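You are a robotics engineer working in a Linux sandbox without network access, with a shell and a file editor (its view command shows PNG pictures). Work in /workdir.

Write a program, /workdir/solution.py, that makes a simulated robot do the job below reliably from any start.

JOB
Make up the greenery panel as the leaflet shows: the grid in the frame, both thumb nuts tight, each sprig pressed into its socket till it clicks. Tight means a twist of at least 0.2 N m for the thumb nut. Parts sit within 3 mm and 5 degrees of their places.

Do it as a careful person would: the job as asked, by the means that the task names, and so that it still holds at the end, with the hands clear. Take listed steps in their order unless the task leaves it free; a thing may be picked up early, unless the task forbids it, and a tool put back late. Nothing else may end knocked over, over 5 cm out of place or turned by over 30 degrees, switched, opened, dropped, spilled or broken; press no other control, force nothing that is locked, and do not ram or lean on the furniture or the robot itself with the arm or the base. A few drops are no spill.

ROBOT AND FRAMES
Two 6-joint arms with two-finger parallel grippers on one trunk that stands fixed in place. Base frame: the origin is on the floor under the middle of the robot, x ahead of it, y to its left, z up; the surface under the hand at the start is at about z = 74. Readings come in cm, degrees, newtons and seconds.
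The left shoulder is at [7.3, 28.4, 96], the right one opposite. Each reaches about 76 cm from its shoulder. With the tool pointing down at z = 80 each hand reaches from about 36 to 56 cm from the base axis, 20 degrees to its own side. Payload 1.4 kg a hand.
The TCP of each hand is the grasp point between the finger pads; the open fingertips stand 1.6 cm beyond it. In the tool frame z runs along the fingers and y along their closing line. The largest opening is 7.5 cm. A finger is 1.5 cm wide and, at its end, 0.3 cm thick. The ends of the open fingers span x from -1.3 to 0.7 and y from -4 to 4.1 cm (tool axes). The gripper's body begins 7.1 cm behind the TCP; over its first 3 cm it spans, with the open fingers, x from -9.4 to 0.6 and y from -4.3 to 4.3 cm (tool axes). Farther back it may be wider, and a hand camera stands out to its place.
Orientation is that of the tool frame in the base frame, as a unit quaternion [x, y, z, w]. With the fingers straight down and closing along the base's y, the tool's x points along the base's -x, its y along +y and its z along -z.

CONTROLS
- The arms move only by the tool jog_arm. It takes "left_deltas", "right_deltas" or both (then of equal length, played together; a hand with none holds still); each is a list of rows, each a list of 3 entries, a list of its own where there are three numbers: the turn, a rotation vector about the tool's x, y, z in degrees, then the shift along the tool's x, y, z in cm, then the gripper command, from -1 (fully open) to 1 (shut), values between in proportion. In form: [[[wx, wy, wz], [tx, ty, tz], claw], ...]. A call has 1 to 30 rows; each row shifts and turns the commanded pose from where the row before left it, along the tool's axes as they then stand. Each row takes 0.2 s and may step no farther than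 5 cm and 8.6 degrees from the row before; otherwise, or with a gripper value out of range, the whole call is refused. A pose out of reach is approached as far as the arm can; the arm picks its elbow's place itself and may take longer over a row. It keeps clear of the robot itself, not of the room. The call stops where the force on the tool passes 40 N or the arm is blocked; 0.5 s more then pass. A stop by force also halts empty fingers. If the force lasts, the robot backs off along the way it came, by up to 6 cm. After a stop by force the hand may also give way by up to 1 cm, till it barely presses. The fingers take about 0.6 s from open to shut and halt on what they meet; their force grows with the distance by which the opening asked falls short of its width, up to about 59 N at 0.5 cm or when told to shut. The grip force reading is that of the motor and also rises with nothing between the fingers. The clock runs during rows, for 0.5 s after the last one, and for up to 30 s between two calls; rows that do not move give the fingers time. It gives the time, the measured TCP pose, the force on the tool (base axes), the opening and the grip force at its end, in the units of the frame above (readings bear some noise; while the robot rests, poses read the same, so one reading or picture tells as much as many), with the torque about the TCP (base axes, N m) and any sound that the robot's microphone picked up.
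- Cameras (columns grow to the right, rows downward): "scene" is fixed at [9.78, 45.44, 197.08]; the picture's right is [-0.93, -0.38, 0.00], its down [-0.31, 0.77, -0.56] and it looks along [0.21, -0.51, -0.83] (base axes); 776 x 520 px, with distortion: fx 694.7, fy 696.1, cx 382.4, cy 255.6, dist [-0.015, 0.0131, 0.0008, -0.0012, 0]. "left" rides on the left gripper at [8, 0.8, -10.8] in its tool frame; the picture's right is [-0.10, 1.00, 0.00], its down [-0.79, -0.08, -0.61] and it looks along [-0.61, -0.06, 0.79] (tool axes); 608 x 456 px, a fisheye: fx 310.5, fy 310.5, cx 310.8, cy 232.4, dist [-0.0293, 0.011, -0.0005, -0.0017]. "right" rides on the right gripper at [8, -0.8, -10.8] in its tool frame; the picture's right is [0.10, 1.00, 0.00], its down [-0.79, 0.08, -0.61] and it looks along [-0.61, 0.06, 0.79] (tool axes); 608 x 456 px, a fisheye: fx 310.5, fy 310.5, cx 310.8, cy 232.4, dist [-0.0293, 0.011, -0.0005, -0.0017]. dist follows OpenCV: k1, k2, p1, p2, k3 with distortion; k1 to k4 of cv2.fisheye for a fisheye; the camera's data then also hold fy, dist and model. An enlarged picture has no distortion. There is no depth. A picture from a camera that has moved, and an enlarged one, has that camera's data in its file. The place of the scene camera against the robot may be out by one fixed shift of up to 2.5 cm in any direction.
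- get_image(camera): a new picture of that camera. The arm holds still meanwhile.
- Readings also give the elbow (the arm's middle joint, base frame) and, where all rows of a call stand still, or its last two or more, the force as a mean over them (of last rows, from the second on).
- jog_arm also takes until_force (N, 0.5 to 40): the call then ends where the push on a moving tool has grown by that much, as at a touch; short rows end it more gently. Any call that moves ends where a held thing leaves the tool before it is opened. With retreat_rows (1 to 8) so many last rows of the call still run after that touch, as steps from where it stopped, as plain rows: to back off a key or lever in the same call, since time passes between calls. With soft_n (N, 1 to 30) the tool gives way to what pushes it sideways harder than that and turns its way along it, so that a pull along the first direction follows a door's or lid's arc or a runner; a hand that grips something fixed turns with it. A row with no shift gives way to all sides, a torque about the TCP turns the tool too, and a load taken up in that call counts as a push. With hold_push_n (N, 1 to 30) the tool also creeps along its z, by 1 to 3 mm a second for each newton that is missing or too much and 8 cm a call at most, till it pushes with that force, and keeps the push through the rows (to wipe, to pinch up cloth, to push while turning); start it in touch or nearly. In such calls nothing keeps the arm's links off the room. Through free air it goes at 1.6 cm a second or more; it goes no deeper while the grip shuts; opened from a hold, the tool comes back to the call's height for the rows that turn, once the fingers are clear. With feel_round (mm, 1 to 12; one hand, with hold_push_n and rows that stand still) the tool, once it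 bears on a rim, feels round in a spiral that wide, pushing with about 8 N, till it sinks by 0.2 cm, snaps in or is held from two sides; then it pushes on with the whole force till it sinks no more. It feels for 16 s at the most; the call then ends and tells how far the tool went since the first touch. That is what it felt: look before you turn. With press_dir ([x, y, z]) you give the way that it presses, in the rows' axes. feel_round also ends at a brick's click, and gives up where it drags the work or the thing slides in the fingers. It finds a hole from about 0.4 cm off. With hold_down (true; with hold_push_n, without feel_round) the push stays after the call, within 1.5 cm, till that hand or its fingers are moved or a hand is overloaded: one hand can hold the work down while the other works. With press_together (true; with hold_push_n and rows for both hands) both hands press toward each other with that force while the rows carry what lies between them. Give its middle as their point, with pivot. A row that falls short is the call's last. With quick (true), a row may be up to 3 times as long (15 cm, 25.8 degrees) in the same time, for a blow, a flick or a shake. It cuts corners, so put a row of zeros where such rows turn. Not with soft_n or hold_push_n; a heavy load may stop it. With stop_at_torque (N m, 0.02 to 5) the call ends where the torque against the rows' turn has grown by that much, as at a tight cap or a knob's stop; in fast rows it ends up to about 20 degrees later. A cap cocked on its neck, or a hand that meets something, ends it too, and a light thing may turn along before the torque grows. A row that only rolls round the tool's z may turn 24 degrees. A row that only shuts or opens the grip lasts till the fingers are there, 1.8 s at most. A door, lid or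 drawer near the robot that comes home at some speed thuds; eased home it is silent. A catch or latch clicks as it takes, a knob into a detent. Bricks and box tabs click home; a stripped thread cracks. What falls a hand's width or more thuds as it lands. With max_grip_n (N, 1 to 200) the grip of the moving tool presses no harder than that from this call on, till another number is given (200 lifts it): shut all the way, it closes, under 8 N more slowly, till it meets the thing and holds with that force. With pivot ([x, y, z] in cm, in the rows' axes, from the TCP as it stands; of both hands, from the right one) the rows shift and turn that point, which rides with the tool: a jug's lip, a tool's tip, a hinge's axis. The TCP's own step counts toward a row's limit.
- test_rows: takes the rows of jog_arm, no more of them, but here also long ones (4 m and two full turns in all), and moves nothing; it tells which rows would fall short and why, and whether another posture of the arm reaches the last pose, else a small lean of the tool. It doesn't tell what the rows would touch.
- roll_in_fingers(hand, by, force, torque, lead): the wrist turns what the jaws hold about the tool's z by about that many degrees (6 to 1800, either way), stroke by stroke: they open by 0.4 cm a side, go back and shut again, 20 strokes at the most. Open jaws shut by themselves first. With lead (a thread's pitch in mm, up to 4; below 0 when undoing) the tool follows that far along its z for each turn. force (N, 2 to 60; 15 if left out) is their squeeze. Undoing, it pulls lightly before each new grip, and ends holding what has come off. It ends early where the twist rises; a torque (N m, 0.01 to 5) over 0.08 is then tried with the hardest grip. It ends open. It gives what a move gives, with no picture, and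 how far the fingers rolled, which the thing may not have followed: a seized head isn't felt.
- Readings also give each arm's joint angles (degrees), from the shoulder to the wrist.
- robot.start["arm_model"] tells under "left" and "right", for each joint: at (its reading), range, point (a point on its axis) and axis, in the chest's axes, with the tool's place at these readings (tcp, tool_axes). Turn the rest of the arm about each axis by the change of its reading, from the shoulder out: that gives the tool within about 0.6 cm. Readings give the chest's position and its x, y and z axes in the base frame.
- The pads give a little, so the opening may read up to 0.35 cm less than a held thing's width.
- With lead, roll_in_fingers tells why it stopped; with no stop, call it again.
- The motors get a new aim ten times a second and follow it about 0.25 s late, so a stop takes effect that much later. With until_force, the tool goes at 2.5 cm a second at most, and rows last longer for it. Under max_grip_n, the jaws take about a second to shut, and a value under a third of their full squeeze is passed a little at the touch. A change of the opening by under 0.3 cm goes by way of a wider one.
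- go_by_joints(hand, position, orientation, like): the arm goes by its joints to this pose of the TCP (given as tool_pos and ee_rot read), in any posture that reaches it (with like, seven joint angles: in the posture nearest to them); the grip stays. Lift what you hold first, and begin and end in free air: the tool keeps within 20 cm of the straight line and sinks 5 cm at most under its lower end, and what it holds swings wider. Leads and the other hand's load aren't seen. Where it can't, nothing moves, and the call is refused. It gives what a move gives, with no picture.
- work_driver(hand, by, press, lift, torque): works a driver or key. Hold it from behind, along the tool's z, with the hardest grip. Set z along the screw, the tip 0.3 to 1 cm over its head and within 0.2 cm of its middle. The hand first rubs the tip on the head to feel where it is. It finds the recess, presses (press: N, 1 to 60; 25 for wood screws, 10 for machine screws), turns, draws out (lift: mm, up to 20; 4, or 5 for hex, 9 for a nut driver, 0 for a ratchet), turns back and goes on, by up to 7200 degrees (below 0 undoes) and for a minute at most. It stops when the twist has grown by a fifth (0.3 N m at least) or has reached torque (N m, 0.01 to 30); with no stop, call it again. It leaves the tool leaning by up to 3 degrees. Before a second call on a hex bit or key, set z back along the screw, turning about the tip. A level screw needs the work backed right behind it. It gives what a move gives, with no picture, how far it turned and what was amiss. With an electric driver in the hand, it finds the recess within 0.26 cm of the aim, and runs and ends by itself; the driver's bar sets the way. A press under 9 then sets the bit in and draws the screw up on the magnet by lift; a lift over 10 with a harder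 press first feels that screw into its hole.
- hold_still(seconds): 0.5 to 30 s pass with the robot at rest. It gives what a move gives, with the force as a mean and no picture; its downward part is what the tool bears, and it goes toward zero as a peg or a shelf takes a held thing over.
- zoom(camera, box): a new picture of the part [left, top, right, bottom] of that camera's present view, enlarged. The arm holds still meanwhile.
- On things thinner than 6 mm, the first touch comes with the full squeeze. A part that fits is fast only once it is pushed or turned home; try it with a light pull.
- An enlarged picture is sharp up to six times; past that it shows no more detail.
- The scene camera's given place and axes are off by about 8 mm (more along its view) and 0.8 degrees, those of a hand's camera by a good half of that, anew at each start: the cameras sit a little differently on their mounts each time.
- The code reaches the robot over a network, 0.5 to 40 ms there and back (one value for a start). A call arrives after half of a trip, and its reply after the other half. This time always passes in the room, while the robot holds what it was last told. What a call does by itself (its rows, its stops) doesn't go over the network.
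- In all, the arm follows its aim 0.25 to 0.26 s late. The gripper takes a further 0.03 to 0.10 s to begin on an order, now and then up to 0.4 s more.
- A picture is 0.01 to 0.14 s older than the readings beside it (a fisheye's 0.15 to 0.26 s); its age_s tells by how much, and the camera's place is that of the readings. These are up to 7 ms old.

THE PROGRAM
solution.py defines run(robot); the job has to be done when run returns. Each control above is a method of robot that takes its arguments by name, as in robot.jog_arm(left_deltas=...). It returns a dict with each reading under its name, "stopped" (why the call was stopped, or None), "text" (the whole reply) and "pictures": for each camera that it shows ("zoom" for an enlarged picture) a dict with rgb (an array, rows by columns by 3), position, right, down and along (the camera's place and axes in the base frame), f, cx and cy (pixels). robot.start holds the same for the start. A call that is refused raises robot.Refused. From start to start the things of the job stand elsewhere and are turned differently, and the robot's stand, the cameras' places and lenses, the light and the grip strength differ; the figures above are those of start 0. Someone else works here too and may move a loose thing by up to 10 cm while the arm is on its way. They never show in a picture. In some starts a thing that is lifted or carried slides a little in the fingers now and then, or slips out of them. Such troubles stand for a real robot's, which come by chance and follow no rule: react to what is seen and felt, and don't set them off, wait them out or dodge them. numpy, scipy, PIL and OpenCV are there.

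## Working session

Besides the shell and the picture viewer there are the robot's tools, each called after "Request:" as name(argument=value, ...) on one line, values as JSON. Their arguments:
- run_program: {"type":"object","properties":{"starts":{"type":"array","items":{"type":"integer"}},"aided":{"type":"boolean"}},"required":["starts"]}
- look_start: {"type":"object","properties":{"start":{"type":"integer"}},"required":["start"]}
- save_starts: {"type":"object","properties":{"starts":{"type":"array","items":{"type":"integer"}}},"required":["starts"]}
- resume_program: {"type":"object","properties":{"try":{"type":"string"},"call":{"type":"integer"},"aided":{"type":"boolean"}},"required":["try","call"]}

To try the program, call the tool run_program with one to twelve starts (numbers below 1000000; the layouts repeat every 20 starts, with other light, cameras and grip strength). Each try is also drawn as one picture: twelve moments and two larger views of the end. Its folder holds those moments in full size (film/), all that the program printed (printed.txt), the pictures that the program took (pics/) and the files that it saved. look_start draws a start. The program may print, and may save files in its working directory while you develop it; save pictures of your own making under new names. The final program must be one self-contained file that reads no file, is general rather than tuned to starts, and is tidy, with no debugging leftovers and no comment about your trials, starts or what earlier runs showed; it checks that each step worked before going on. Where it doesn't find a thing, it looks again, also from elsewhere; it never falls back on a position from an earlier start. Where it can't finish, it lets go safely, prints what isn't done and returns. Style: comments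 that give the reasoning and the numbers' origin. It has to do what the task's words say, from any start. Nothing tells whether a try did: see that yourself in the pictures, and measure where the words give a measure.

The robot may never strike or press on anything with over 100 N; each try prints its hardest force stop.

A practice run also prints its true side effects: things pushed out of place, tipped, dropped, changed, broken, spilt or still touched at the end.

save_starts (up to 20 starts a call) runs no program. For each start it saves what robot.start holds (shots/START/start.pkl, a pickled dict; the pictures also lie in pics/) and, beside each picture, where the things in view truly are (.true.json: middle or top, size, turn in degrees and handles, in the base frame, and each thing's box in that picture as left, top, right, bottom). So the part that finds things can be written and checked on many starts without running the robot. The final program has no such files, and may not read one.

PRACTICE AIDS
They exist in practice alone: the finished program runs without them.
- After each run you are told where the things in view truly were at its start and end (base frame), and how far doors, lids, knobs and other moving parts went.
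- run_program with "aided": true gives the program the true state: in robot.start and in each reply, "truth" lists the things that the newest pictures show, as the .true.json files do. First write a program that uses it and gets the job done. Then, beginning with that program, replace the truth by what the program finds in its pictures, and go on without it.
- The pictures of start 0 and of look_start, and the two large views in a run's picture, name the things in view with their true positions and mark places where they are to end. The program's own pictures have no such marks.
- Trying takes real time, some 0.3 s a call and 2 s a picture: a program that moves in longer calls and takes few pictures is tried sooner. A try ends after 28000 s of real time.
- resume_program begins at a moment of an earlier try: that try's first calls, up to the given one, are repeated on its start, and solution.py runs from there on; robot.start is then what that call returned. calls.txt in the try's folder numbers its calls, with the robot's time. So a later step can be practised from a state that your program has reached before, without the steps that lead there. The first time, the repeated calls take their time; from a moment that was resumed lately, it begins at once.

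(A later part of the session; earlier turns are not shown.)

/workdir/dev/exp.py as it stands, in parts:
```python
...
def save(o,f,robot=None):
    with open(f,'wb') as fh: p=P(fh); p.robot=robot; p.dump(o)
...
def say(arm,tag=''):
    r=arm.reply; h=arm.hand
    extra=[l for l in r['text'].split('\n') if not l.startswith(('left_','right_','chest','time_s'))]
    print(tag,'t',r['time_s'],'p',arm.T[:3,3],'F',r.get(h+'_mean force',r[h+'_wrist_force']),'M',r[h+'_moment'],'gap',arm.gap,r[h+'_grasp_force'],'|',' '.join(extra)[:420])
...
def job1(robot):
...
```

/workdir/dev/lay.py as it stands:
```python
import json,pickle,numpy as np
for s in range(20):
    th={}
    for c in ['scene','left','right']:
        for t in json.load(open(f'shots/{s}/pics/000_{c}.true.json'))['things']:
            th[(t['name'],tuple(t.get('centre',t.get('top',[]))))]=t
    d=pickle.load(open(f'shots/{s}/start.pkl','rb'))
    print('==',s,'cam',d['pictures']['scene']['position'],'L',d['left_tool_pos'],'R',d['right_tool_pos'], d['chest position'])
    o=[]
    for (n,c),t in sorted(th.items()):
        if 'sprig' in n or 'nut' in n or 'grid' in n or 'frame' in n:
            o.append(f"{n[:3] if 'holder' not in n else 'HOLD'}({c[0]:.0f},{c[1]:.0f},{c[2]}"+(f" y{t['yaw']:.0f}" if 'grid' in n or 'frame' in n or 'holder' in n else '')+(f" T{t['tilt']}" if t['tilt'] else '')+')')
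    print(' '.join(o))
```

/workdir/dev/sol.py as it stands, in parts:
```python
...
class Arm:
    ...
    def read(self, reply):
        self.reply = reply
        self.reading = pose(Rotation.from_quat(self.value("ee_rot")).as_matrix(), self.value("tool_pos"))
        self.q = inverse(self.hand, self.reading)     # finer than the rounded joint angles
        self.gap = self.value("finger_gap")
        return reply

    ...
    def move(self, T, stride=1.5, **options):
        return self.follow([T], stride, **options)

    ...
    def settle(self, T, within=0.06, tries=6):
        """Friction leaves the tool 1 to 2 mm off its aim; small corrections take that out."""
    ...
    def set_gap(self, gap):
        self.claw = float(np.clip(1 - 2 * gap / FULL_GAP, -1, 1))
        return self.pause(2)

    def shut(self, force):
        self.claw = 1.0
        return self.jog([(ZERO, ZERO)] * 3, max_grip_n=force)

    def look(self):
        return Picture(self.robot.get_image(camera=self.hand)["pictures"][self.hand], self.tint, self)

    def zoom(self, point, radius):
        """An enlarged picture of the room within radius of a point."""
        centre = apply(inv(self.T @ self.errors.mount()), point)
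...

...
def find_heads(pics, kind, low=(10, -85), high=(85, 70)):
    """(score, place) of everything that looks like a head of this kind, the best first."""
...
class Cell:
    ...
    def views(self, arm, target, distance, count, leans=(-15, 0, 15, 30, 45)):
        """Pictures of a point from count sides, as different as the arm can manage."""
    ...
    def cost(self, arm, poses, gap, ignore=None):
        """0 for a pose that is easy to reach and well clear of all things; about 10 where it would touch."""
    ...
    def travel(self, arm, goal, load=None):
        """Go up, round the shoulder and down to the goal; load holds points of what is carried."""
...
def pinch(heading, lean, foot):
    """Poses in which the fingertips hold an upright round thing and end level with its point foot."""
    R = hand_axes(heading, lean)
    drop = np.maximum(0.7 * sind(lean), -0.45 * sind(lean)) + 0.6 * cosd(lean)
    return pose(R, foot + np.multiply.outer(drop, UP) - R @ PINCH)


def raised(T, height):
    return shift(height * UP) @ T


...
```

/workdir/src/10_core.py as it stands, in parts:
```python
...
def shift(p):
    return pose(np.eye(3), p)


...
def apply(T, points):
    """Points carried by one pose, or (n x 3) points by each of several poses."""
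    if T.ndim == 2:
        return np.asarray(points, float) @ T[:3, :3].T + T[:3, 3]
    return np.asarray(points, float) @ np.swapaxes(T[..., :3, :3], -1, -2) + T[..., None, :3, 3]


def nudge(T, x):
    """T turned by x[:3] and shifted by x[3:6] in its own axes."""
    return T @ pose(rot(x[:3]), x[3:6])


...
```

```bash
cd /workdir; cat src/60_arm.py src/70_world.py
```

```text
# ---------------------------------------------------------------------------
# Self-calibration
# ---------------------------------------------------------------------------

class Panel:
    """The frame or the grid as it lies level in one place. Its sightings calibrate the arms."""

    def __init__(self, shape, T, z):
        self.shape, self.z = shape, z
        self.place = np.array([T[0, 3], T[1, 3], yaw_of(T)])

    @property
    def T(self):
        return flat_pose(*self.place, self.z)


class Calibration:
    """Finds the arms' errors and the panels' places that agree with all sightings."""

    def __init__(self, arms):
        self.sightings = {arm: [] for arm in arms}
        self.panels = []

    def add(self, pic, panel, fit):
        if panel not in self.panels:
            self.panels.append(panel)
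        # The arm's model itself is good to about 0.12 degrees and 0.05 cm.
        weight = np.linalg.inv(np.linalg.cholesky(fit.covariance + np.diag([0.12] * 3 + [0.05] * 3) ** 2))
        self.sightings[pic.arm].append((pic.q, inv(pic.T) @ fit.T, self.panels.index(panel), weight))

    def solve(self):
        arms = [arm for arm, seen in self.sightings.items() if seen]
        data = [[np.array(column) for column in zip(*self.sightings[arm])] for arm in arms]
        count = len(arms) * len(ArmErrors.SPREAD)

        def split(y):
            return y[:count].reshape(len(arms), -1) * ArmErrors.SPREAD, y[count:].reshape(-1, 3)

        def misses(y):
            errors, places = split(y)
            panels = inv(np.array([flat_pose(*place, panel.z) for place, panel in zip(places, self.panels)]))
            parts = [y[:count]]
            for arm, x, (q, in_camera, index, weight) in zip(arms, errors, data):
                off = panels[index] @ arm.errors.tool(q, x) @ arm.errors.mount(x) @ in_camera
                miss = np.einsum("nij,nj->ni", weight, np.hstack([rotvec(off[:, :3, :3]), off[:, :3, 3]]))
                parts.append((miss / (1 + (norm(miss)[:, None] / 5) ** 2) ** 0.4).ravel())   # a wrong one fades out
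            return np.concatenate(parts)

        start = [arm.errors.values / ArmErrors.SPREAD for arm in arms] + [panel.place for panel in self.panels]
        errors, places = split(least_squares(misses, np.concatenate(start), ftol=1e-3, max_nfev=25).x)
        for arm, x in zip(arms, errors):
            arm.errors.values = x
        for panel, place in zip(self.panels, places):
            panel.place = place


# ---------------------------------------------------------------------------
# Moving an arm
# ---------------------------------------------------------------------------

FULL_GAP = 7.5


class Arm:
    """One arm with its camera. Poses given to it and read from T are true ones, not readings."""

    def __init__(self, robot, hand):
        self.robot, self.hand = robot, hand
        self.errors = ArmErrors(hand)
        self.lens = Picture(robot.start["pictures"][hand], None)
        self.tint = table_colour(self.lens.rgb)
        self.claw = -1.0
        self.read(robot.start)

    def read(self, reply):
        self.reply = reply
        self.reading = pose(Rotation.from_quat(self.value("ee_rot")).as_matrix(), self.value("tool_pos"))
        self.q = inverse(self.hand, self.reading)     # finer than the rounded joint angles
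        self.gap = self.value("finger_gap")
        return reply

    def value(self, name):
        return self.reply[f"{self.hand}_{name}"]

    @property
    def T(self):
        return self.errors.tool(self.q)

    def jog(self, steps, **options):
        """Play (turn, shift) rows, 30 to a call, until they end or a call is stopped."""
        rows = [[list(map(float, turn)), list(map(float, move)), self.claw] for turn, move in steps]
        for first in range(0, len(rows), 30):
            self.read(self.robot.jog_arm(**{f"{self.hand}_deltas": rows[first:first + 30]}, **options))
            if self.reply["stopped"]:
                break
        return self.reply

    def follow(self, path, stride=3.0, turn=8.0, **options):
        """Go through the poses in straight pieces, at most stride cm and turn degrees a row."""
        steps, here = [], self.reading
        for there in self.errors.reading(np.array(path)):
            way, spin = there[:3, 3] - here[:3, 3], rotvec(here[:3, :3].T @ there[:3, :3])
            n = int(max(norm(way) / stride, norm(spin) / turn)) + 1
            steps += [(spin / n, way / n @ here[:3, :3] @ rot(spin * i / n)) for i in range(n)]
            here = there
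        return self.jog(steps, **options)

    def move(self, T, stride=1.5, **options):
        return self.follow([T], stride, **options)

    def move_by(self, way, stride=1.5, **options):
        n = int(norm(way) / stride) + 1
        return self.jog([(ZERO, np.divide(way, n) @ self.T[:3, :3])] * n, **options)

    def settle(self, T, within=0.06, tries=6):
        """Friction leaves the tool 1 to 2 mm off its aim; small corrections take that out."""
        for _ in range(tries):
            off = inv(self.T) @ T
            spin = rotvec(off[:3, :3])
            if norm(off[:3, 3]) < within and norm(spin) < 10 * within:
                return True
            self.jog([(0.7 * spin, 0.7 * off[:3, 3])])
        return False

    def pause(self, rows=1):
        """Stand still; a hand camera's picture is up to 0.26 s old."""
        return self.jog([(ZERO, ZERO)] * rows)

    def set_gap(self, gap):
        self.claw = float(np.clip(1 - 2 * gap / FULL_GAP, -1, 1))
        return self.pause(2)

    def shut(self, force):
        self.claw = 1.0
        return self.jog([(ZERO, ZERO)] * 3, max_grip_n=force)

    def look(self):
        return Picture(self.robot.get_image(camera=self.hand)["pictures"][self.hand], self.tint, self)

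    def zoom(self, point, radius):
        """An enlarged picture of the room within radius of a point."""
        centre = apply(inv(self.T @ self.errors.mount()), point)
        uv = self.lens.pixels(centre + radius * np.array([[1, 0, 0], [-1, 0, 0], [0, 1, 0], [0, -1, 0]]))
        box = np.clip([uv.min(0), uv.max(0)], [[0, 0], [8, 8]], [self.lens.size - 8, self.lens.size])
        return Picture(self.robot.zoom(camera=self.hand, box=box.ravel().tolist())["pictures"]["zoom"], self.tint, self)

    def station(self, azimuth, radius, z, heading=0.0, lean=0.0):
        """A tool pose given round the shoulder; heading counts from the arm's own direction."""
        return pose(hand_axes(azimuth + heading, lean),
                    shoulder(self.hand) * [1, 1, 0] + [radius * cosd(azimuth), radius * sind(azimuth), z])

    def sweep(self, start, end):
        """Poses on the way round the shoulder from start to end."""
        ends = []
        for T in (start, end):
            offset = T[:3, 3] - shoulder(self.hand)
            azimuth = atan2d(offset[1], offset[0])
            turns = Rotation.from_matrix(about(2, -azimuth) @ T[:3, :3] @ about(1, 180)).as_euler("ZYX", True)
            ends.append([azimuth, norm(offset[:2]), offset[2], *turns])
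        change = np.abs(np.subtract(*ends))
        count = int(max(norm(change / [4.5, 3.5, 3.5, 1e3, 1e3, 1e3]), norm(change[3:]) / 7.5)) + 2
        azimuth, radius, z, yaw, pitch, roll = np.linspace(*ends, count).T
        path = pose(about(2, azimuth + yaw) @ about(1, pitch) @ about(0, roll) @ about(1, 180),
                    shoulder(self.hand) + np.column_stack([radius * cosd(azimuth), radius * sind(azimuth), z]))
        return path[1:]

    def reachable(self, poses):
        """The poses, changed as far as the joints' ranges demand."""
        return self.errors.tool(np.clip(inverse(self.hand, self.errors.reading(poses)), JOINT_LOW, JOINT_HIGH))


# ---------------------------------------------------------------------------
# Finding the loose parts, and what stands in the hands' way
# ---------------------------------------------------------------------------

class Thing:
    """A nut or a sprig. centre is the middle of its head; axis points from its foot to there."""

    def __init__(self, kind, centre):
        self.kind, self.centre, self.axis = kind, np.asarray(centre, float), UP
        self.fitted = False


def circle(count, radius):
    angles = np.arange(count) * 360 / count
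    return radius * np.column_stack([cosd(angles), sind(angles)])


def head_scores(pics, kind, points):
    """How well a head of this kind at each point agrees with the pictures (1 at best).

    A head is a disc of its colour and size with no more of that colour round it. A corner of
    something large in the same colour reaches about 0.6.
    """
    total, weights = np.zeros(len(points)), np.zeros(len(points))
    disc = np.vstack([circle(4, 0.35), circle(12, 0.75)]) * (kind.radius - 0.1)
    halo = circle(14, kind.radius + 0.7)
    for pic in pics:
        T = pic.T
        uv, distance = pic.project(points), norm(points - T[:3, 3])
        steepness = (T[2, 3] - points[:, 2]) / distance
        k = np.flatnonzero(pic.sees(uv) & (steepness > 0.35))
        inner, outer = (uv[k, None] + ring * (pic.focal[0] / distance[k, None, None]) for ring in (disc, halo))
        own = pic.mask(kind.colour)
        # A green stem or another sprig in front of the head tells nothing either way.
        known = 1 - np.max([pic.mask(name) for name in ("yellow", "boxwood") if name != kind.colour], 0)
        filled = sample(own, inner).mean(1) / np.maximum(sample(known, inner).mean(1), 0.5)
        weight = sample(pic.clear, outer).mean(1) ** 4 * steepness[k] ** 2
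        total[k] += weight * (np.minimum(filled, 1) - sample(own, outer).mean(1))
        weights[k] += weight
    return total / (weights + 0.02)


def find_heads(pics, kind, low=(10, -85), high=(85, 70)):
    """(score, place) of everything that looks like a head of this kind, the best first."""
    xs, ys = (np.arange(a, b, 0.5) for a, b in zip(low, high))
    points = lattice(xs, ys, [TABLE + kind.height - dz for dz in ([0.1] if kind == NUT else [0, 1.3])])
    scores = head_scores(pics, kind, points).reshape(len(xs), len(ys), -1)
    peaks = np.flatnonzero((scores == ndimage.maximum_filter(scores, 11)) & (scores > 0.4))
    return sorted(zip(scores.flat[peaks], points[peaks]), key=lambda found: -found[0])


# The robot's own base plate, which reaches over the table's edge: its corners and its top.
PLATE_LOW, PLATE_HIGH, PLATE_TOP = (-9.0, -44.0), (15.5, 44.0), 85.0


class Room:
    """A height map of all that must not be touched, apart from the nuts and sprigs.

    A place is free where some picture shows the table behind it; above 2 cm, wood counts
    as free too, as the frame and the sprig holder are no higher. Other work is taken to be
    5.5 cm high. Pale things beyond the frame are leaflets on stands that slope at 60 degrees.
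    """
    ORIGIN, CELL = np.array([-10.0, -95.0, TABLE]), 0.5
    SHAPE = (220, 350, 60)

    def __init__(self, pics, things, frame):
        cells = self.ORIGIN + self.CELL * lattice(range(self.SHAPE[0]), range(self.SHAPE[1]), [0])
        cells = cells.reshape(*self.SHAPE[:2], 3)
        height, solid = np.zeros(self.SHAPE[:2]), np.ones(self.SHAPE[:2], bool)
        for level, top in ((0.7, 2.0), (2.3, 3.8), (3.8, 5.5)):
            free, seen, pale = np.zeros((3,) + self.SHAPE[:2])
            for pic in pics:
                uv = pic.project(cells + level * UP)
                sees = sample(self.bare(pic, things), uv) > 0.99
                ground = pic.mask("table") + (level > FRAME_RIM) * pic.mask("wood")
                free += sees * (sample(cv2.morphologyEx(ground, cv2.MORPH_CLOSE, np.ones((5, 5))), uv) > 0.7)
                pale += sees * sample(pic.mask("white"), uv)
                seen += sees
            solid &= ndimage.binary_opening((free <= 0.15 * seen) & (seen > 0), iterations=1)
            height[solid] = top
            if level < FRAME_RIM:
                table, paper = (ndimage.binary_opening(votes > 0.6 * seen, iterations=3) for votes in (free, pale))
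        in_frame = apply(inv(frame), cells)
        away = frame[:3, 1] * np.sign(frame[:3, 1] @ frame[:3, 3])
        depth = (cells - frame[:3, 3]) @ away
        height[depth < np.percentile(depth[table], 0.5) + 0.7] = 0      # the floor before the table's edge
        beyond = (height > 0) & (depth > FRAME_OUTER[1] + 4)
        stand = ndimage.binary_fill_holes(ndimage.binary_propagation(paper & beyond, mask=beyond)).astype(np.float32)
        slope = [sample(stand, self.index(cells - run * away)[..., 1::-1]) for run in np.arange(0, 16, self.CELL)]
        height = np.where(stand, np.cumprod(slope, 0).sum(0) * self.CELL * np.tan(np.radians(60)), height)
        height[np.all(np.abs(in_frame[..., :2]) < np.add(FRAME_OUTER, 0.2), -1)] = FRAME_RIM
        height[np.all(np.abs(in_frame[..., :2]) < FRAME_INNER, -1)] = 0
        height[np.all((cells[..., :2] > PLATE_LOW) & (cells[..., :2] < PLATE_HIGH), -1)] = PLATE_TOP - TABLE
        self.height = height
        filled = np.arange(self.SHAPE[2]) * self.CELL <= height[..., None] - 0.01
        self.distances = ((ndimage.distance_transform_edt(~filled) - ndimage.distance_transform_edt(filled))
                          * self.CELL - self.CELL / 2).astype(np.float32)
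        self.skyline = (TABLE + ndimage.maximum_filter(height, 7)).astype(np.float32)

    @staticmethod
    def bare(pic, things):
        """Where the picture shows neither the hand nor one of the things."""
        bare = pic.clear.copy()
        for thing in things:
            radius = (thing.kind.radius + 0.9) * pic.focal[0] / norm(thing.centre - pic.T[:3, 3])
            cv2.circle(bare, tuple(pic.project(thing.centre).astype(int).tolist()), int(radius) + 2, 0, -1)
        return bare

    def index(self, points):
        return (points - self.ORIGIN) / self.CELL

    def distance(self, points):
        return ndimage.map_coordinates(self.distances, np.moveaxis(self.index(points), -1, 0), order=1, mode="nearest")

    def top(self, points):
        """The greatest height within 1.5 cm of each point."""
        return sample(self.skyline, self.index(points)[..., 1::-1])


def hand_points(hand, gap):
    """Points on the hand's surface in the tool frame, and the room to be left round each."""
    rows = []
    for side in (1, -1):
        corners = finger_corners(side, gap)
        for a, b, count in ((0, 8, 9), (2, 4, 7), (4, 6, 4), (2, 8, 6)):
            rows += [(*p, 0.0) for face in (0, 1) for p in np.linspace(corners[a + face], corners[b + face], count)]
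    rows += [(*p, 0.8) for p in lattice(np.linspace(-11.2, 0.6, 5), np.linspace(-4.6, 4.6, 4), [-6.6, -10.2])]
    rows += [(*p, 5.0) for p in lattice([-4.4], [0], [-16, -20, -24])]                   # the wrist's motors
    rows += [(x, -0.8 * SIDE[hand], -12.8, r) for x, r in ((3, 1.0), (6, 1.0), (9, 2.4))]   # the camera on its rod
    return np.array(rows)[:, :3], np.array(rows)[:, 3]
```

```bash
cd /workdir; cat src/80_cell.py src/90_job.py; cat runs/007_start1/solution.py; cat dev/util.py dev/ed.py
```

```text
# ---------------------------------------------------------------------------
# The work cell: looking round, choosing grips and travelling
# ---------------------------------------------------------------------------

class Trouble(Exception):
    """A step did not work out; the hand is empty or can safely let go."""


# Where the hands look from: azimuth, radius, height, heading and lean, for the right arm; the
# left one mirrors them. The far ones pass over the leaflets. The last is the place of rest.
LOOKOUTS = [(50, 22, 96, -20, 0), (45, 36, 104, 25, 25), (20, 36, 104, -30, 20), (0, 22, 96, 25, 0),
            (-15, 37, 104, 20, 28), (-40, 34, 104, -10, 15), (-35, 22, 96, -15, 0)]
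HEADINGS = np.arange(-180.0, 180.0, 10.0)


class Cell:
    def __init__(self, robot):
        self.robot = robot
        self.arms = [Arm(robot, hand) for hand in SIDE]
        self.calibration = Calibration(self.arms)
        self.frame = self.grid = self.room = self.busy = None
        self.things = []

    # -- Looking round ------------------------------------------------------

    def lookout(self, arm, azimuth, radius, z, heading, lean):
        return arm.station(SIDE[arm.hand] * azimuth, radius, z, SIDE[arm.hand] * heading, lean)

    def tour(self, arm, lookouts):
        pics = []
        for lookout in lookouts:
            arm.follow(arm.sweep(arm.T, self.lookout(arm, *lookout)), 4.5, 8.5)
            arm.pause()
            pics.append(arm.look())
        return pics

    def survey(self):
        pics = []
        for arm in self.arms:
            own = self.tour(arm, LOOKOUTS)
            arm.errors.mount_at_tips = find_mount(arm.hand, own)
            pics += own
        self.grid, self.frame = (self.find_panel(pics, shape) for shape in (Grid, Frame))
        self.calibration.solve()
        self.calibration = Calibration(self.arms)      # once more, now that the cameras are known better
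        for panel, pic in itertools.product((self.grid, self.frame), pics):
            self.sight(pic, panel)
        self.calibration.solve()
        self.things = [Thing(kind, place) for kind in (NUT, *PLANTING)
                       for _, place in find_heads(pics, kind)[:kind.count]]
        self.room = Room(pics, self.things, self.frame.T)
        return pics

    def find_panel(self, pics, shape):
        fits = [(pic, fit_panel(pic, shape, match_from_above(pic, shape, TABLE))) for pic in pics]
        fits = [(pic, fit) for pic, fit in fits if fit]
        if not fits:
            return None
        panel = Panel(shape, max((fit for _, fit in fits), key=lambda fit: fit.count * fit.support).T, TABLE)
        for pic, fit in fits:
            if norm(fit.T[:3, 3] - panel.T[:3, 3]) < 6:
                self.sight(pic, panel, fit.T @ flat_pose(0, 0, 180 * (fit.T[:3, 0] @ panel.T[:3, 0] < 0), 0))
        return panel

    def sight(self, pic, panel, guess=None):
        fit = fit_panel(pic, panel.shape, panel.T if guess is None else guess, (0.8, 0.5, 0.3, 0.2))
        if fit:
            self.calibration.add(pic, panel, fit)
        return fit

    def views(self, arm, target, distance, count, leans=(-15, 0, 15, 30, 45)):
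        """Pictures of a point from count sides, as different as the arm can manage."""
        R = hand_axes(*lattice(HEADINGS, leans).T)
        # The fingers hide the picture's lower half, so the point is put 18 degrees above its middle.
        poses = pose(R, target - R @ apply(arm.errors.mount(), distance * np.array([0, -sind(18), cosd(18)])))
        cost = self.cost(arm, shift(-2 * UP) @ poses, FULL_GAP)
        sight_lines = np.linspace(apply(poses, arm.errors.mount()[None, :3, 3])[:, 0], target, 20)[:-4]
        hidden = self.skyline(sight_lines, -1.5, target) > sight_lines[..., 2]
        cost += 5 * hidden.any(0)
        poses = poses[cost < min(cost.min() + 1, 10)]
        novelty = -norm((poses - arm.T)[:, :3, :3]).sum(1)
        for taken in range(count if len(poses) else 0):
            T = poses[novelty.argmax()]
            novelty = np.minimum(norm((poses - T)[:, :3, :3]) @ [1, 0, 2], novelty if taken else np.inf)
            self.travel(arm, T)
            yield arm.look()

    # -- Choosing poses and travelling --------------------------------------

    def clearance(self, arm, poses, gap, ignore=None):
        """The least distance between the hand and anything else, for each pose."""
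        points, room = hand_points(arm.hand, gap)
        points = apply(poses, points)
        distance = np.minimum(self.room.distance(points), points[..., 2] - TABLE + 0.4)
        for thing in self.things:
            if thing is not ignore:
                offset = points - thing.centre
                offset[..., 2] = np.maximum(offset[..., 2], 0)     # the hand comes and goes from above
                distance = np.minimum(distance, norm(offset) - thing.kind.radius)
        return (distance - room).min(-1)

    def reach(self, arm, poses, rise=3.5):
        """The joints' least distance from their stops, in the poses and a little above them."""
        return np.minimum(*(joint_margin(inverse(arm.hand, arm.errors.reading(shift(z * UP) @ poses)))
                            for z in (0, rise)))

    def cost(self, arm, poses, gap, ignore=None):
        """0 for a pose that is easy to reach and well clear of all things; about 10 where it would touch."""
        margin = self.reach(arm, poses)
        cost, able = np.full(margin.shape, np.inf), margin > 0
        if able.any():
            lack = np.maximum(1.0 - self.clearance(arm, poses[able], gap, ignore), 0)
            cost[able] = 10 * lack ** 2 + 4 * np.maximum(1 - margin[able] / 15, 0) ** 2
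        return cost

    def travel(self, arm, goal, load=None):
        """Go up, round the shoulder and down to the goal; load holds points of what is carried."""
        if self.busy not in (None, arm):
            self.rest(self.busy)
        self.busy, start = arm, arm.T
        path = np.concatenate([[start], arm.sweep(start, goal)])
        points, room = hand_points(arm.hand, arm.gap)
        lift = (self.skyline(apply(path, points), room) + room - apply(path, points)[..., 2]).max(1)
        if load is not None:
            tops = self.skyline(apply(path, load), 0.5)
            tops[tops == PLATE_TOP] = TABLE     # what lies under the plate's rim stays under it
            lift = np.maximum(lift, (tops - apply(path, load)[..., 2]).max(1))
        level = ndimage.maximum_filter1d(path[:, 2, 3] + lift + 1.5, 5)
        path[:, 2, 3] = np.maximum(path[:, 2, 3], level)
        rise, fall = (shift(np.minimum(3.0, above_it[2, 3] - T[2, 3]) * UP) @ T
                      for T, above_it in ((start, path[0]), (goal, path[-1])))
        arm.follow([rise, *arm.reachable(path), fall, goal], 4.0)
        if arm.reply["stopped"]:
            raise Trouble(f"the {arm.hand} hand was stopped on its way ({arm.reply['stopped']})")
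        arm.pause()

    def skyline(self, points, room, but=ZERO):
        """The height of whatever stands near each point, apart from a thing at the place but."""
        tops = self.room.top(points)
        for thing in (thing for thing in self.things if norm(thing.centre - but) > 1):
            near = norm(points[..., :2] - thing.centre[:2]) < thing.kind.radius + room + 2
            tops = np.maximum(tops, near * (thing.centre[2] + max(thing.kind.radius, -thing.axis[2] * 3.6)))
        return np.maximum(tops, TABLE + STUD_TOP)

    def rest(self, arm):
        self.travel(arm, self.lookout(arm, *LOOKOUTS[-1]))
        self.busy = None


# ---------------------------------------------------------------------------
# The job
# ---------------------------------------------------------------------------

PINCH = np.array([0.0, 0.0, 1.0])      # the middle of the fingertips' flat ends, in the tool frame


def pinch(heading, lean, foot):
    """Poses in which the fingertips hold an upright round thing and end level with its point foot."""
    R = hand_axes(heading, lean)
    drop = np.maximum(0.7 * sind(lean), -0.45 * sind(lean)) + 0.6 * cosd(lean)
    return pose(R, foot + np.multiply.outer(drop, UP) - R @ PINCH)


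def raised(T, height):
    return shift(height * UP) @ T


class Job(Cell):
    def plan_grid(self):
        """The arm, its pose on one of the grid's sockets, and the grid's pose in the frame."""
        index, heading, lean = lattice(range(len(SOCKETS)), HEADINGS, range(0, 50, 10)).T
        sockets = SOCKETS[index.astype(int)]
        grips = pinch(heading, lean, np.column_stack([sockets, np.full(len(index), BAR + 0.2)]))
        awkward = lean / 15 + norm(sockets) / 2 + np.abs(cosd(heading))
        plans = []
        for arm, turn in itertools.product(self.arms, (0, 180)):
            seat = flat_pose(0, 0, turn, FRAME_FLOOR)
            cost = awkward + sum(self.cost(arm, T @ grips, 3.0) for T in (self.grid.T, self.frame.T @ seat))
            plans.append((cost.min(), arm, grips[cost.argmin()], seat))
        return min(plans, key=lambda plan: plan[0])


import sys; sys.path.insert(0,'/workdir/dev')
from exp import *
def run(robot):
    J=Job(robot); pics=J.survey(); save((J,pics),'survey.pkl',robot)
    c,arm,grip,seat=J.plan_grid(); print(c,arm.hand,grip[:3,3],grip[:3,2])
    for p in J.views(arm,J.frame.T[:3,3],27,4):
        f=J.sight(p,J.frame); print('frame',f and (f.count,round(f.support,2),d6(inv(J.frame.T)@f.T)))
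    J.calibration.solve()
    arm.set_gap(3.0); J.travel(arm,raised(J.grid.T@grip,5))
    f=fit_panel(arm.look(),Grid,J.grid.T); print('grid',f.count,round(f.support,2),d6(inv(J.grid.T)@f.T))
    G=flat_pose(*f.T[:2,3],yaw_of(f.T),f.T[2,3])
    arm.move(raised(G@grip,1.6)); arm.settle(raised(G@grip,1.6)); arm.move(G@grip,.5); arm.settle(G@grip); say(arm,'down')
    arm.shut(200); say(arm,'shut')
    arm.move_by(3*UP,1); arm.pause(); say(arm,'up')
    def held(H):
        p=arm.look(); f=fit_panel(p,Grid,arm.T@H); print('held',f.count,round(f.support,2),d6(grip@inv(arm.T)@f.T)); return p,inv(arm.T)@f.T
    p,H=held(inv(grip))
    load=apply(H,lattice(np.linspace(-12.7,12.7,9),np.linspace(-8,8,6),[0]))
    J.travel(arm,raised(J.frame.T@seat@inv(H),3.5),load)
    for k in range(2):
        p,H=held(H); f=J.sight(p,J.frame); print('frame',f and (f.count,round(f.support,2),d6(inv(J.frame.T)@f.T))); J.calibration.solve()
        T=raised(J.frame.T@seat@inv(H),2.4); arm.move(T,.5); print(arm.settle(T,.04)); arm.pause()
    p,H=held(H); print(d6(inv(J.frame.T@seat)@arm.T@H)); say(arm,'hover')
    for sx in (1,-1): arm.zoom(apply(J.frame.T,[sx*STUD_X,0,2.7]),3)
    arm.move_by(-2.6*UP,.2,until_force=8); say(arm,'lower'); arm.pause(); held(H)
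    arm.set_gap(3.0); arm.move_by(4*UP)
    for p in J.views(arm,J.frame.T[:3,3],25,1):
        f=fit_panel(p,Grid,J.frame.T@seat); print('seat',f.count,round(f.support,2),d6(inv(J.frame.T@seat)@f.T))
    save(J,'job.pkl',robot)
import json,pickle,glob,sys,time
from sol import *
import sol
from mont import mont
np.set_printoptions(precision=2,suppress=True,linewidth=190)
class FakeArm:
    def __init__(s,hand,q=None,gap=7.5): s.hand=hand; s.q=q; s.gap=gap; s.errors=ArmErrors(hand)
def rawpic(path):
    p=json.load(open(path[:-4]+'.json')); p['rgb']=cv2.imread(path)[:,:,::-1].copy(); return p
def loadpic(path,hand=None,gap=7.5,tint=None,arm=None):
    p=rawpic(path); name=path[:-4].split('_')[-1]
    if arm: hand=arm.hand
    hand=hand or (name if name in SIDE else None)
    if tint is None: tint=table_colour(rawpic(path.rsplit('/',1)[0]+f'/000_{hand or "scene"}.png')['rgb'])
    if hand:
        arm=arm or FakeArm(hand); arm.gap=gap; arm.q=inverse(hand,Picture(p,tint).stand@inv(nominal_mount(hand)))
    return Picture(p,tint,arm)
def truth(s):
    th={}
    for c in ['scene','left','right']:
        for t in json.load(open(f'/workdir/shots/{s%20}/pics/000_{c}.true.json'))['things']: th[(t['name'],tuple(t.get('centre',[])))]=t
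    return list(th.values())
def show(pic,g=0.7): return (255*(pic.rgb[:,:,::-1]/255.)**g).astype(np.uint8).copy()
def dots(im,uv,col=(0,0,255),r=1,k=1):
    for p in np.reshape(uv,(-1,2)):
        if np.all(np.abs(p)<5000): cv2.circle(im,tuple(np.round(((p+.5)*k-.5)*8).astype(int).tolist()),int(r*8),col,-1,cv2.LINE_AA,3)
    return im
def tri(pics,uvs):
    A=np.zeros((3,3));b=np.zeros(3)
    for p,uv in zip(pics,uvs):
        d=p.T[:3,:3]@p.rays(uv); M=np.eye(3)-np.outer(d,d); A+=M; b+=M@p.T[:3,3]
    return np.linalg.solve(A,b)
def plot(series,w=1500,h=260,title=''):
    Y=np.array(series,float); lo,hi=Y.min(),Y.max(); im=np.full((h,w,3),255,np.uint8)
    cols=[(0,0,220),(0,160,0),(220,0,0),(0,160,220),(200,0,200),(0,0,0)]
    for v in np.linspace(lo,hi,5):
        y=int(h-12-(v-lo)/(hi-lo+1e-9)*(h-24)); cv2.line(im,(0,y),(w,y),(220,220,220)); cv2.putText(im,f'{v:.2f}',(0,y),0,.4,(0,0,0))
    for k,y in enumerate(Y):
        P=np.c_[np.linspace(45,w-5,len(y)),h-12-(y-lo)/(hi-lo+1e-9)*(h-24)].astype(np.int32); cv2.polylines(im,[P],False,cols[k%6],1,cv2.LINE_AA)
    cv2.putText(im,title,(60,14),0,.5,(0,0,0)); return im
def sub(f,*pairs):
    s=open('/workdir/src/'+f).read()
    for a,b in zip(pairs[::2],pairs[1::2]):
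        assert a in s,(f,a); s=s.replace(a,b)
    open('/workdir/src/'+f,'w').write(s)
def between(f,a,b,new):
    s=open('/workdir/src/'+f).read(); i=s.index(a); j=s.index(b,i) if b else len(s)
    open('/workdir/src/'+f,'w').write(s[:i]+new+s[j:])
```

View /workdir/runs/002_start12/pics/002_zoom.png

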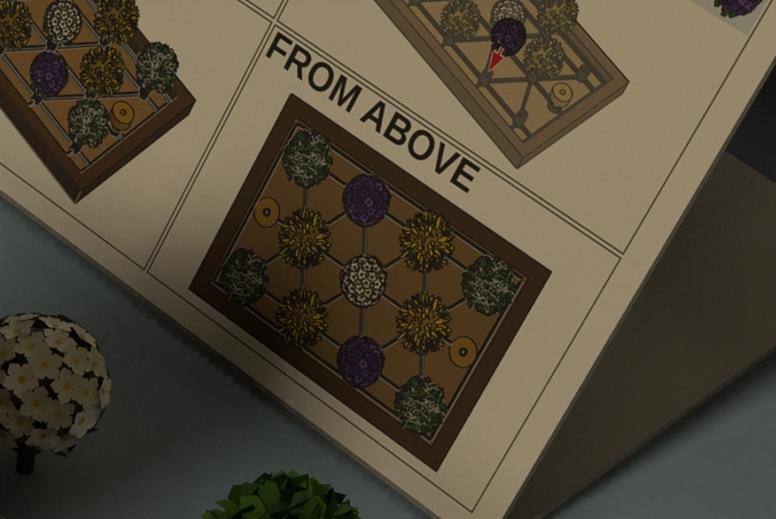

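View /workdir/start0/pics/000_scene.png

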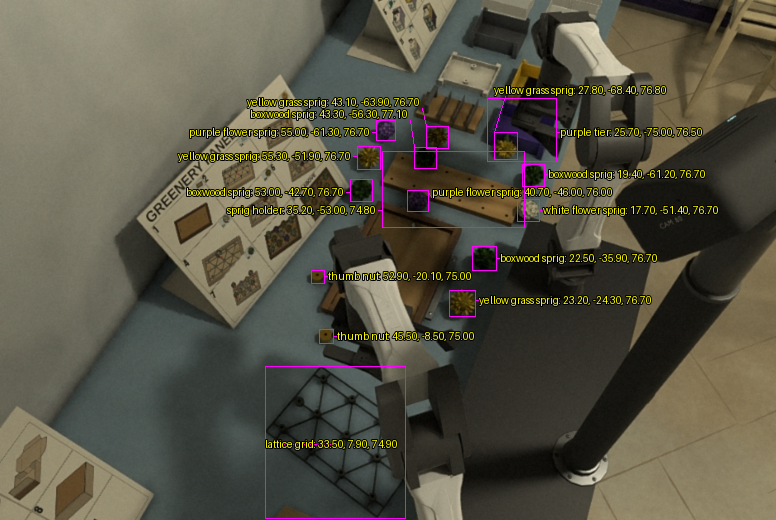

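```bash
cd /workdir; python3 dev/lay.py | cut -c1-260; cat dev/mont.py; ls runs/010_start1 runs/010_start1/pics runs/002_start12/pics
```

```text
== 0 cam [  9.78  45.44 197.08] L [27.24, -1.82, 95.8] R [15.87, -53.9, 97.97] [-0.02, -0.0, 96.01]
box(19,-61,76.7) box(22,-36,76.7) box(43,-56,77.1) box(53,-43,76.7) lat(34,8,74.9 y166) pur(41,-46,76.0 T48) pur(55,-61,76.7) HOLD(35,-53,74.8 y-90) thu(46,-8,75.0) thu(53,-20,75.0) whi(18,-51,76.7) yel(23,-24,76.7) yel(28,-68,76.8 T140) yel(43,-64,76.7) yel(5
== 1 cam [ -17.83 -120.05  212.46] L [27.41, -1.46, 95.78] R [28.71, -37.7, 100.06] [-0.0, 0.0, 96.01]
box(27,-51,77.1) box(34,-58,76.7) box(56,-43,76.7) box(58,-58,76.7) lat(37,7,74.9 y-143) pur(36,-43,76.8 T38) pur(49,-59,76.7) HOLD(40,-48,74.8 y-90) thu(21,-46,75.0) thu(57,-31,75.0) wal(44,-23,75.3 y-90) whi(26,-20,76.7) yel(27,-45,77.1) yel(27,-28,76.7) yel
== 2 cam [ -30.02 -143.05  181.54] L [27.06, -4.47, 95.8] R [29.64, -44.99, 95.75] [-0.0, 0.0, 96.0]
box(27,-51,77.1) box(35,-58,76.7) box(58,-38,76.7) box(60,-53,76.7) lat(48,14,74.9 y4) pur(25,-59,76.7) pur(48,-59,76.7) HOLD(40,-48,74.8 y-90) thu(26,-17,75.0) thu(27,-30,75.0) whi(36,-42,76.7) yel(22,-45,76.7) yel(24,-37,76.7) yel(31,-24,76.7) yel(58,-46,76.
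== 3 cam [ -46.43 -127.9   191.86] L [27.09, -3.11, 95.83] R [18.61, -62.97, 95.79] [0.01, -0.01, 95.98]
box(29,-62,76.7) box(30,-40,76.7) box(30,-28,76.7) box(44,-65,76.7) lat(48,7,74.9 y1) pur(38,-47,76.2 T91) pur(38,-63,76.7) HOLD(45,-53,74.8 y-90) thu(29,-34,75.0) thu(40,-10,75.0) whi(35,-21,76.7) yel(31,-47,76.7) yel(42,-56,77.1) yel(62,-63,76.7) yel(70,-55,
== 4 cam [-26.76  50.64 182.54] L [27.31, -0.44, 95.8] R [27.5, -34.19, 100.21] [-0.0, -0.0, 96.01]
box(32,-36,77.1) box(35,-45,76.7) box(48,-36,77.1) box(48,-30,77.1) lat(48,20,74.9 y-2) pur(43,-30,77.1) pur(46,-44,76.7) HOLD(40,-33,74.8 y-90) thu(28,4,75.0) thu(29,-15,75.0) wal(44,-8,75.3 y-90) whi(24,-23,76.7) yel(24,-38,76.7) yel(32,-26,76.7) yel(38,-36,
== 5 cam [  -6.64 -133.22  193.88] L [27.24, -1.44, 95.81] R [28.3, -34.89, 100.76] [-0.02, 0.01, 96.0]
box(24,-30,76.7) box(32,-41,77.1) box(45,-32,76.7) box(62,-45,76.7) lat(41,16,74.9 y-1) pur(28,-20,76.7) pur(32,-35,77.1) HOLD(40,-38,74.8 y-90) thu(24,4,75.0) thu(26,-12,75.0) wal(44,-13,75.3 y-90) whi(38,-35,77.1) yel(27,-50,76.7) yel(34,-50,76.7) yel(43,-44
== 6 cam [-22.13  51.57 174.87] L [27.25, -3.58, 95.79] R [18.75, -62.74, 95.73] [0.01, -0.01, 96.0]
box(23,-56,76.7) box(32,-49,77.1) box(48,-42,77.1) box(62,-55,76.7) lat(33,10,74.9 y77) pur(32,-42,77.1) pur(43,-42,77.1) thu(28,-11,75.0) thu(31,-34,75.0) whi(32,-56,76.7) yel(25,-35,76.7) yel(30,-24,76.7) yel(39,-58,76.7) yel(52,-54,76.7)
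== 7 cam [ 11.5   52.23 189.48] L [27.2, -2.21, 95.79] R [30.44, -38.08, 95.79] [-0.0, -0.0, 95.99]
box(44,-45,76.7) box(52,-43,76.7) box(52,-27,76.7) box(53,-36,77.1) lat(47,22,74.9 y-4) pur(30,-42,76.7) pur(71,-39,76.7) HOLD(45,-33,74.8 y-90) thu(32,3,75.0) thu(63,-11,75.0) whi(37,-44,76.7) yel(32,-30,77.1) yel(33,-22,76.7) yel(48,-36,77.1) yel(71,-33,76.7
== 8 cam [  3.03 -75.31 150.4 ] L [27.23, -2.61, 95.78] R [30.31, -34.59, 95.74] [0.0, 0.01, 96.01]
box(29,-51,76.7) box(36,-52,76.7) box(61,-55,76.7) box(63,-24,76.7) lat(48,14,74.9 y156) pur(44,-55,76.7) pur(48,-40,77.1) HOLD(45,-43,74.8 y-90) thu(28,-7,75.0) thu(32,-16,75.0) wal(49,-18,75.3 y-90) whi(33,-31,76.8 T136) yel(26,-42,76.7) yel(30,-28,76.7) yel
== 9 cam [  5.52 -69.07 188.42] L [27.38, 1.88, 95.77] R [26.85, -28.9, 101.98] [-0.01, -0.0, 96.0]
box(23,-39,76.7) box(32,-31,77.1) box(33,-38,76.7) box(51,-34,76.7) lat(39,24,74.9 y7) pur(34,-22,76.7) pur(46,-22,76.7) HOLD(40,-28,74.8 y-90) thu(24,-4,75.0) thu(31,-10,75.0) wal(44,-3,75.3 y-90) whi(42,-39,76.7) yel(25,-28,76.6 T22) yel(43,-31,77.1) yel(54,
== 10 cam [-30.82 -82.32 219.27] L [27.14, -2.85, 95.85] R [27.84, -27.98, 95.75] [0.01, 0.0, 96.02]
box(28,-31,76.7) box(37,-36,77.1) box(53,-36,77.1) box(65,-34,76.7) lat(44,23,74.9 y128) pur(32,-23,76.7) pur(55,-44,76.7) HOLD(45,-33,74.8 y-90) thu(31,1,75.0) thu(36,-14,75.0) wal(49,-8,75.3 y-90) whi(42,-30,77.1) yel(42,-36,77.1) yel(43,-45,76.7) yel(51,-26
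== 11 cam [  18.02 -104.24  138.9 ] L [27.02, -4.65, 95.81] R [15.9, -53.89, 99.73] [0.0, 0.01, 96.01]
box(32,-59,76.7) box(39,-46,76.2 T90) box(47,-64,76.7) box(53,-56,77.1) lat(46,4,74.9 y134) pur(30,-28,76.7) pur(62,-67,76.7) thu(25,-14,75.0) thu(63,-43,75.0) wal(49,-28,75.3 y-90) whi(54,-65,76.7) yel(32,-41,76.7) yel(33,-20,76.7) yel(42,-56,77.1) yel(65,-57
== 12 cam [  7.59 -86.82 154.84] L [27.25, -2.11, 95.83] R [28.61, -34.01, 100.28] [-0.0, -0.01, 96.01]
box(34,-42,76.7) box(44,-63,76.7) box(64,-43,76.7) box(68,-55,76.7) lat(42,9,74.9 y-29) pur(30,-21,76.7) pur(66,-64,76.7) HOLD(45,-53,74.8 y-90) thu(36,-22,75.0) thu(42,-10,75.0) wal(49,-28,75.3 y-90) whi(63,-33,76.7) yel(26,-40,76.7) yel(29,-55,76.7) yel(33,-
== 13 cam [-22.84  49.5  177.99] L [27.23, -0.82, 95.8] R [15.81, -53.83, 99.48] [-0.0, 0.0, 95.97]
box(26,-23,76.7) box(32,-51,77.1) box(56,-44,76.7) box(58,-33,76.7) lat(48,8,74.9 y-5) pur(30,-42,76.7) pur(37,-58,76.7) HOLD(40,-48,74.8 y-90) thu(29,-31,75.0) thu(30,-7,75.0) whi(39,-42,76.7) yel(28,-59,76.7) yel(38,-51,77.1) yel(55,-61,76.7) yel(55,-54,76.7
== 14 cam [  7.81  77.18 113.48] L [27.42, 0.36, 95.81] R [22.39, -60.92, 95.72] [0.01, -0.01, 95.98]
box(32,-36,77.1) box(53,-45,76.7) box(60,-27,76.7) box(61,-42,76.7) lat(46,26,74.9 y-106) pur(39,-27,76.7) pur(52,-27,75.7 T57) thu(30,2,75.0) thu(35,8,75.0) whi(31,-45,76.7) yel(28,-23,76.7) yel(44,-45,76.7) yel(44,-39,76.7) yel(74,-34,76.7)
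== 15 cam [ 15.74  26.88 164.35] L [26.95, -4.78, 95.78] R [18.68, -62.48, 95.81] [-0.01, 0.0, 96.0]
box(21,-38,76.7) box(22,-56,77.1) box(34,-62,76.7) box(62,-50,76.7) lat(42,7,74.9 y-88) pur(27,-50,77.1) pur(38,-50,77.1) HOLD(35,-53,74.8 y-90) thu(24,-32,75.0) thu(39,-9,75.0) whi(21,-63,76.7) yel(18,-48,76.7) yel(24,-21,76.7) yel(40,-65,76.7) yel(60,-58,76.
== 16 cam [ 12.96  22.98 184.7 ] L [26.93, 4.32, 98.36] R [27.9, -57.34, 95.82] [0.01, -0.01, 96.01]
box(37,-30,77.1) box(44,-37,76.7) box(54,-31,77.1) box(54,-24,77.1) lat(53,33,74.9 y76) pur(43,-24,77.1) pur(63,-7,76.7) thu(31,-14,75.0) thu(32,13,75.0) whi(36,-19,76.8 T136) yel(36,-38,76.7) yel(53,-39,76.7) yel(59,-24,77.1) yel(68,-34,76.7)
== 17 cam [ 17.45 -67.27 155.29] L [27.4, -1.2, 95.79] R [26.28, -33.48, 95.73] [0.01, 0.01, 96.02]
box(25,-47,76.7) box(48,-41,77.1) box(48,-35,77.1) box(65,-40,76.7) lat(41,22,74.9 y-13) pur(56,-33,76.7) pur(58,-40,76.7) HOLD(40,-38,74.8 y-90) thu(29,-6,75.0) thu(58,-1,75.0) wal(44,-13,75.3 y-90) whi(40,-31,76.7) yel(25,-31,76.7) yel(28,-21,76.7) yel(34,-4
== 18 cam [-36.83  91.13 199.29] L [27.2, -2.15, 95.85] R [15.79, -54.35, 98.24] [0.01, 0.01, 96.01]
box(27,-51,77.1) box(37,-42,76.7) box(48,-45,77.1) box(61,-58,76.7) lat(41,12,74.9 y137) pur(30,-31,76.7) pur(34,-59,76.7) thu(24,-27,75.0) thu(29,-9,75.0) wal(44,-23,75.3 y-90) whi(23,-58,76.7) yel(27,-39,76.7) yel(29,-20,76.7) yel(47,-59,76.7) yel(56,-47,76.
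== 19 cam [ 37.79 -60.22 163.41] L [33.55, 21.05, 97.96] R [28.02, -43.36, 98.08] [-0.01, -0.0, 96.0]
box(42,-16,76.7) box(52,-14,77.1) box(67,-8,76.7) box(73,-2,76.7) lat(22,49,74.9 y40) pur(32,-0,76.7) pur(55,-1,77.1) thu(24,4,75.0) thu(56,-18,75.0) wal(40,15,75.3 y-45) whi(74,13,76.7) yel(36,-11,76.7) yel(40,-2,76.7 T180) yel(60,-6,77.1) yel(61,-14,76.7)
import sys,cv2,numpy as np
def mont(files,out,cols=2,w=776,gain=1.0,label=True):
    ims=[]
    for f in files:
        im=cv2.imread(f) if isinstance(f,str) else f
        h=int(round(im.shape[0]*w/im.shape[1]))
        im=cv2.resize(im,(w,h),interpolation=cv2.INTER_AREA if w<im.shape[1] else cv2.INTER_CUBIC)
        if gain!=1: im=(255*(im/255.)**(1/gain)).astype(np.uint8)
        if isinstance(f,str) and label: cv2.putText(im,f.split('/')[-1][:-4],(4,14),0,0.45,(0,255,255),1)
        ims.append(im)
    H=max(i.shape[0] for i in ims)
    ims=[np.pad(i,((0,H-i.shape[0]),(0,0),(0,0))) for i in ims]
    while len(ims)%cols: ims.append(np.zeros_like(ims[0]))
    cv2.imwrite(out,np.vstack([np.hstack(ims[i:i+cols]) for i in range(0,len(ims),cols)]))
if __name__=='__main__':
    mont(sys.argv[5:],sys.argv[1],int(sys.argv[2]),int(sys.argv[3]),float(sys.argv[4]))
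runs/002_start12/pics:
000_left.json
000_left.png
000_right.json
000_right.png
000_scene.json
000_scene.png
001_zoom.json
001_zoom.png
002_zoom.json
002_zoom.png
003_zoom.json
003_zoom.png
004_zoom.json
004_zoom.png
005_zoom.json
005_zoom.png
006_zoom.json
006_zoom.png
007_zoom.json
007_zoom.png
008_zoom.json
008_zoom.png
009_zoom.json
009_zoom.png
010_zoom.json
010_zoom.png
011_zoom.json
011_zoom.png
012_zoom.json
012_zoom.png
013_zoom.json
013_zoom.png
014_zoom.json
014_zoom.png

runs/010_start1:
calls.txt
film
film.png
job.pkl
pics
printed.txt
solution.py

runs/010_start1/pics:
126_right.json
126_right.png
130_right.json
130_right.png
141_right.json
141_right.png
142_zoom.json
142_zoom.png
150_zoom.json
150_zoom.png
153_zoom.json
153_zoom.png
155_zoom.json
155_zoom.png
157_zoom.json
157_zoom.png
```

```bash
cd /workdir; cat > solution.py <<'E'
import sys; sys.path.insert(0,'/workdir/dev')
from exp import *
def run(robot):
    J,arm=job1(robot)
    nut=min([t for t in J.things if t.kind==NUT],key=lambda t:t.centre[0])
    for attempt in range(3):
        pics=list(J.views(arm,nut.centre,19,2,(-15,0,15)))
        s,c=find_heads(pics,NUT,nut.centre[:2]-11,nut.centre[:2]+11)[0]; nut.centre=c
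        f=Fit(pics,Nut,lambda x:shift(nut.centre+x),[1,1,.3],(.9,.5,.25,.15)); print('nut',s,f.count,f.support,f.T[:3,3]); nut.centre=f.T[:3,3]
        T=pinch(HEADINGS,0*HEADINGS,nut.centre-.75*UP); c=J.cost(arm,T,3.8,nut); T=T[c.argmin()]; print(c.min())
        arm.set_gap(3.8); J.travel(arm,raised(T,2.5)); arm.settle(raised(T,2.5),.12)
        f=Fit([arm.look()],Nut,lambda x:shift(nut.centre+x),[.3,.3,.1],(.5,.25,.15)); print('hover',f.count,f.support,f.x)
        if f.support>.4: break
    arm.move(T,.5); arm.settle(T,.1); say(arm,'down')
    arm.shut(25); say(arm,'shut'); H=inv(arm.T)@shift(nut.centre); J.things.remove(nut)
    stud=min((apply(J.grid.T,[x,0,STUD_TOP-FRAME_FLOOR]) for x in (STUD_X,-STUD_X)),key=lambda p:p[1])
    T=pinch(0.,0.,stud+.65*UP)
    J.travel(arm,raised(T,.8))
    p=arm.look(); z=arm.zoom((arm.T@H)[:3,3],3)
    g=Fit([p],Grid,lambda x:nudge(J.grid.T,x),[.15,.15,.2,.15,.15,.06],(.4,.25,.15)); print('grid',g.count,g.x)
    f=Fit([z],Nut,lambda x:nudge(arm.T@H,x),[3,3,.01,.2,.2,.08],(.4,.25,.15)); H=inv(arm.T)@f.T; print('held',f.count,f.x,H[:3,3],H[:3,2])
    stud=apply(g.T@inv(J.grid.T),stud)
    T=shift(stud-apply(T@H,-1.4*UP))@T
    print(arm.settle(raised(T,.25),.08)); say(arm,'hover'); print(T[:3,3]); arm.zoom(stud,3)
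    save((J,H,T,stud),'hover.pkl',robot)
    arm.jog([(ZERO,ZERO)]*10,hold_push_n=4); say(arm,'push'); arm.zoom(stud,3)
    for k in range(4):
        arm.read(robot.roll_in_fingers(hand='right',by=1800,lead=1.0,torque=0.3)); say(arm,'roll'); arm.zoom(stud,3)
    save(J,'job.pkl',robot)
E
```

```text
(no output)
```

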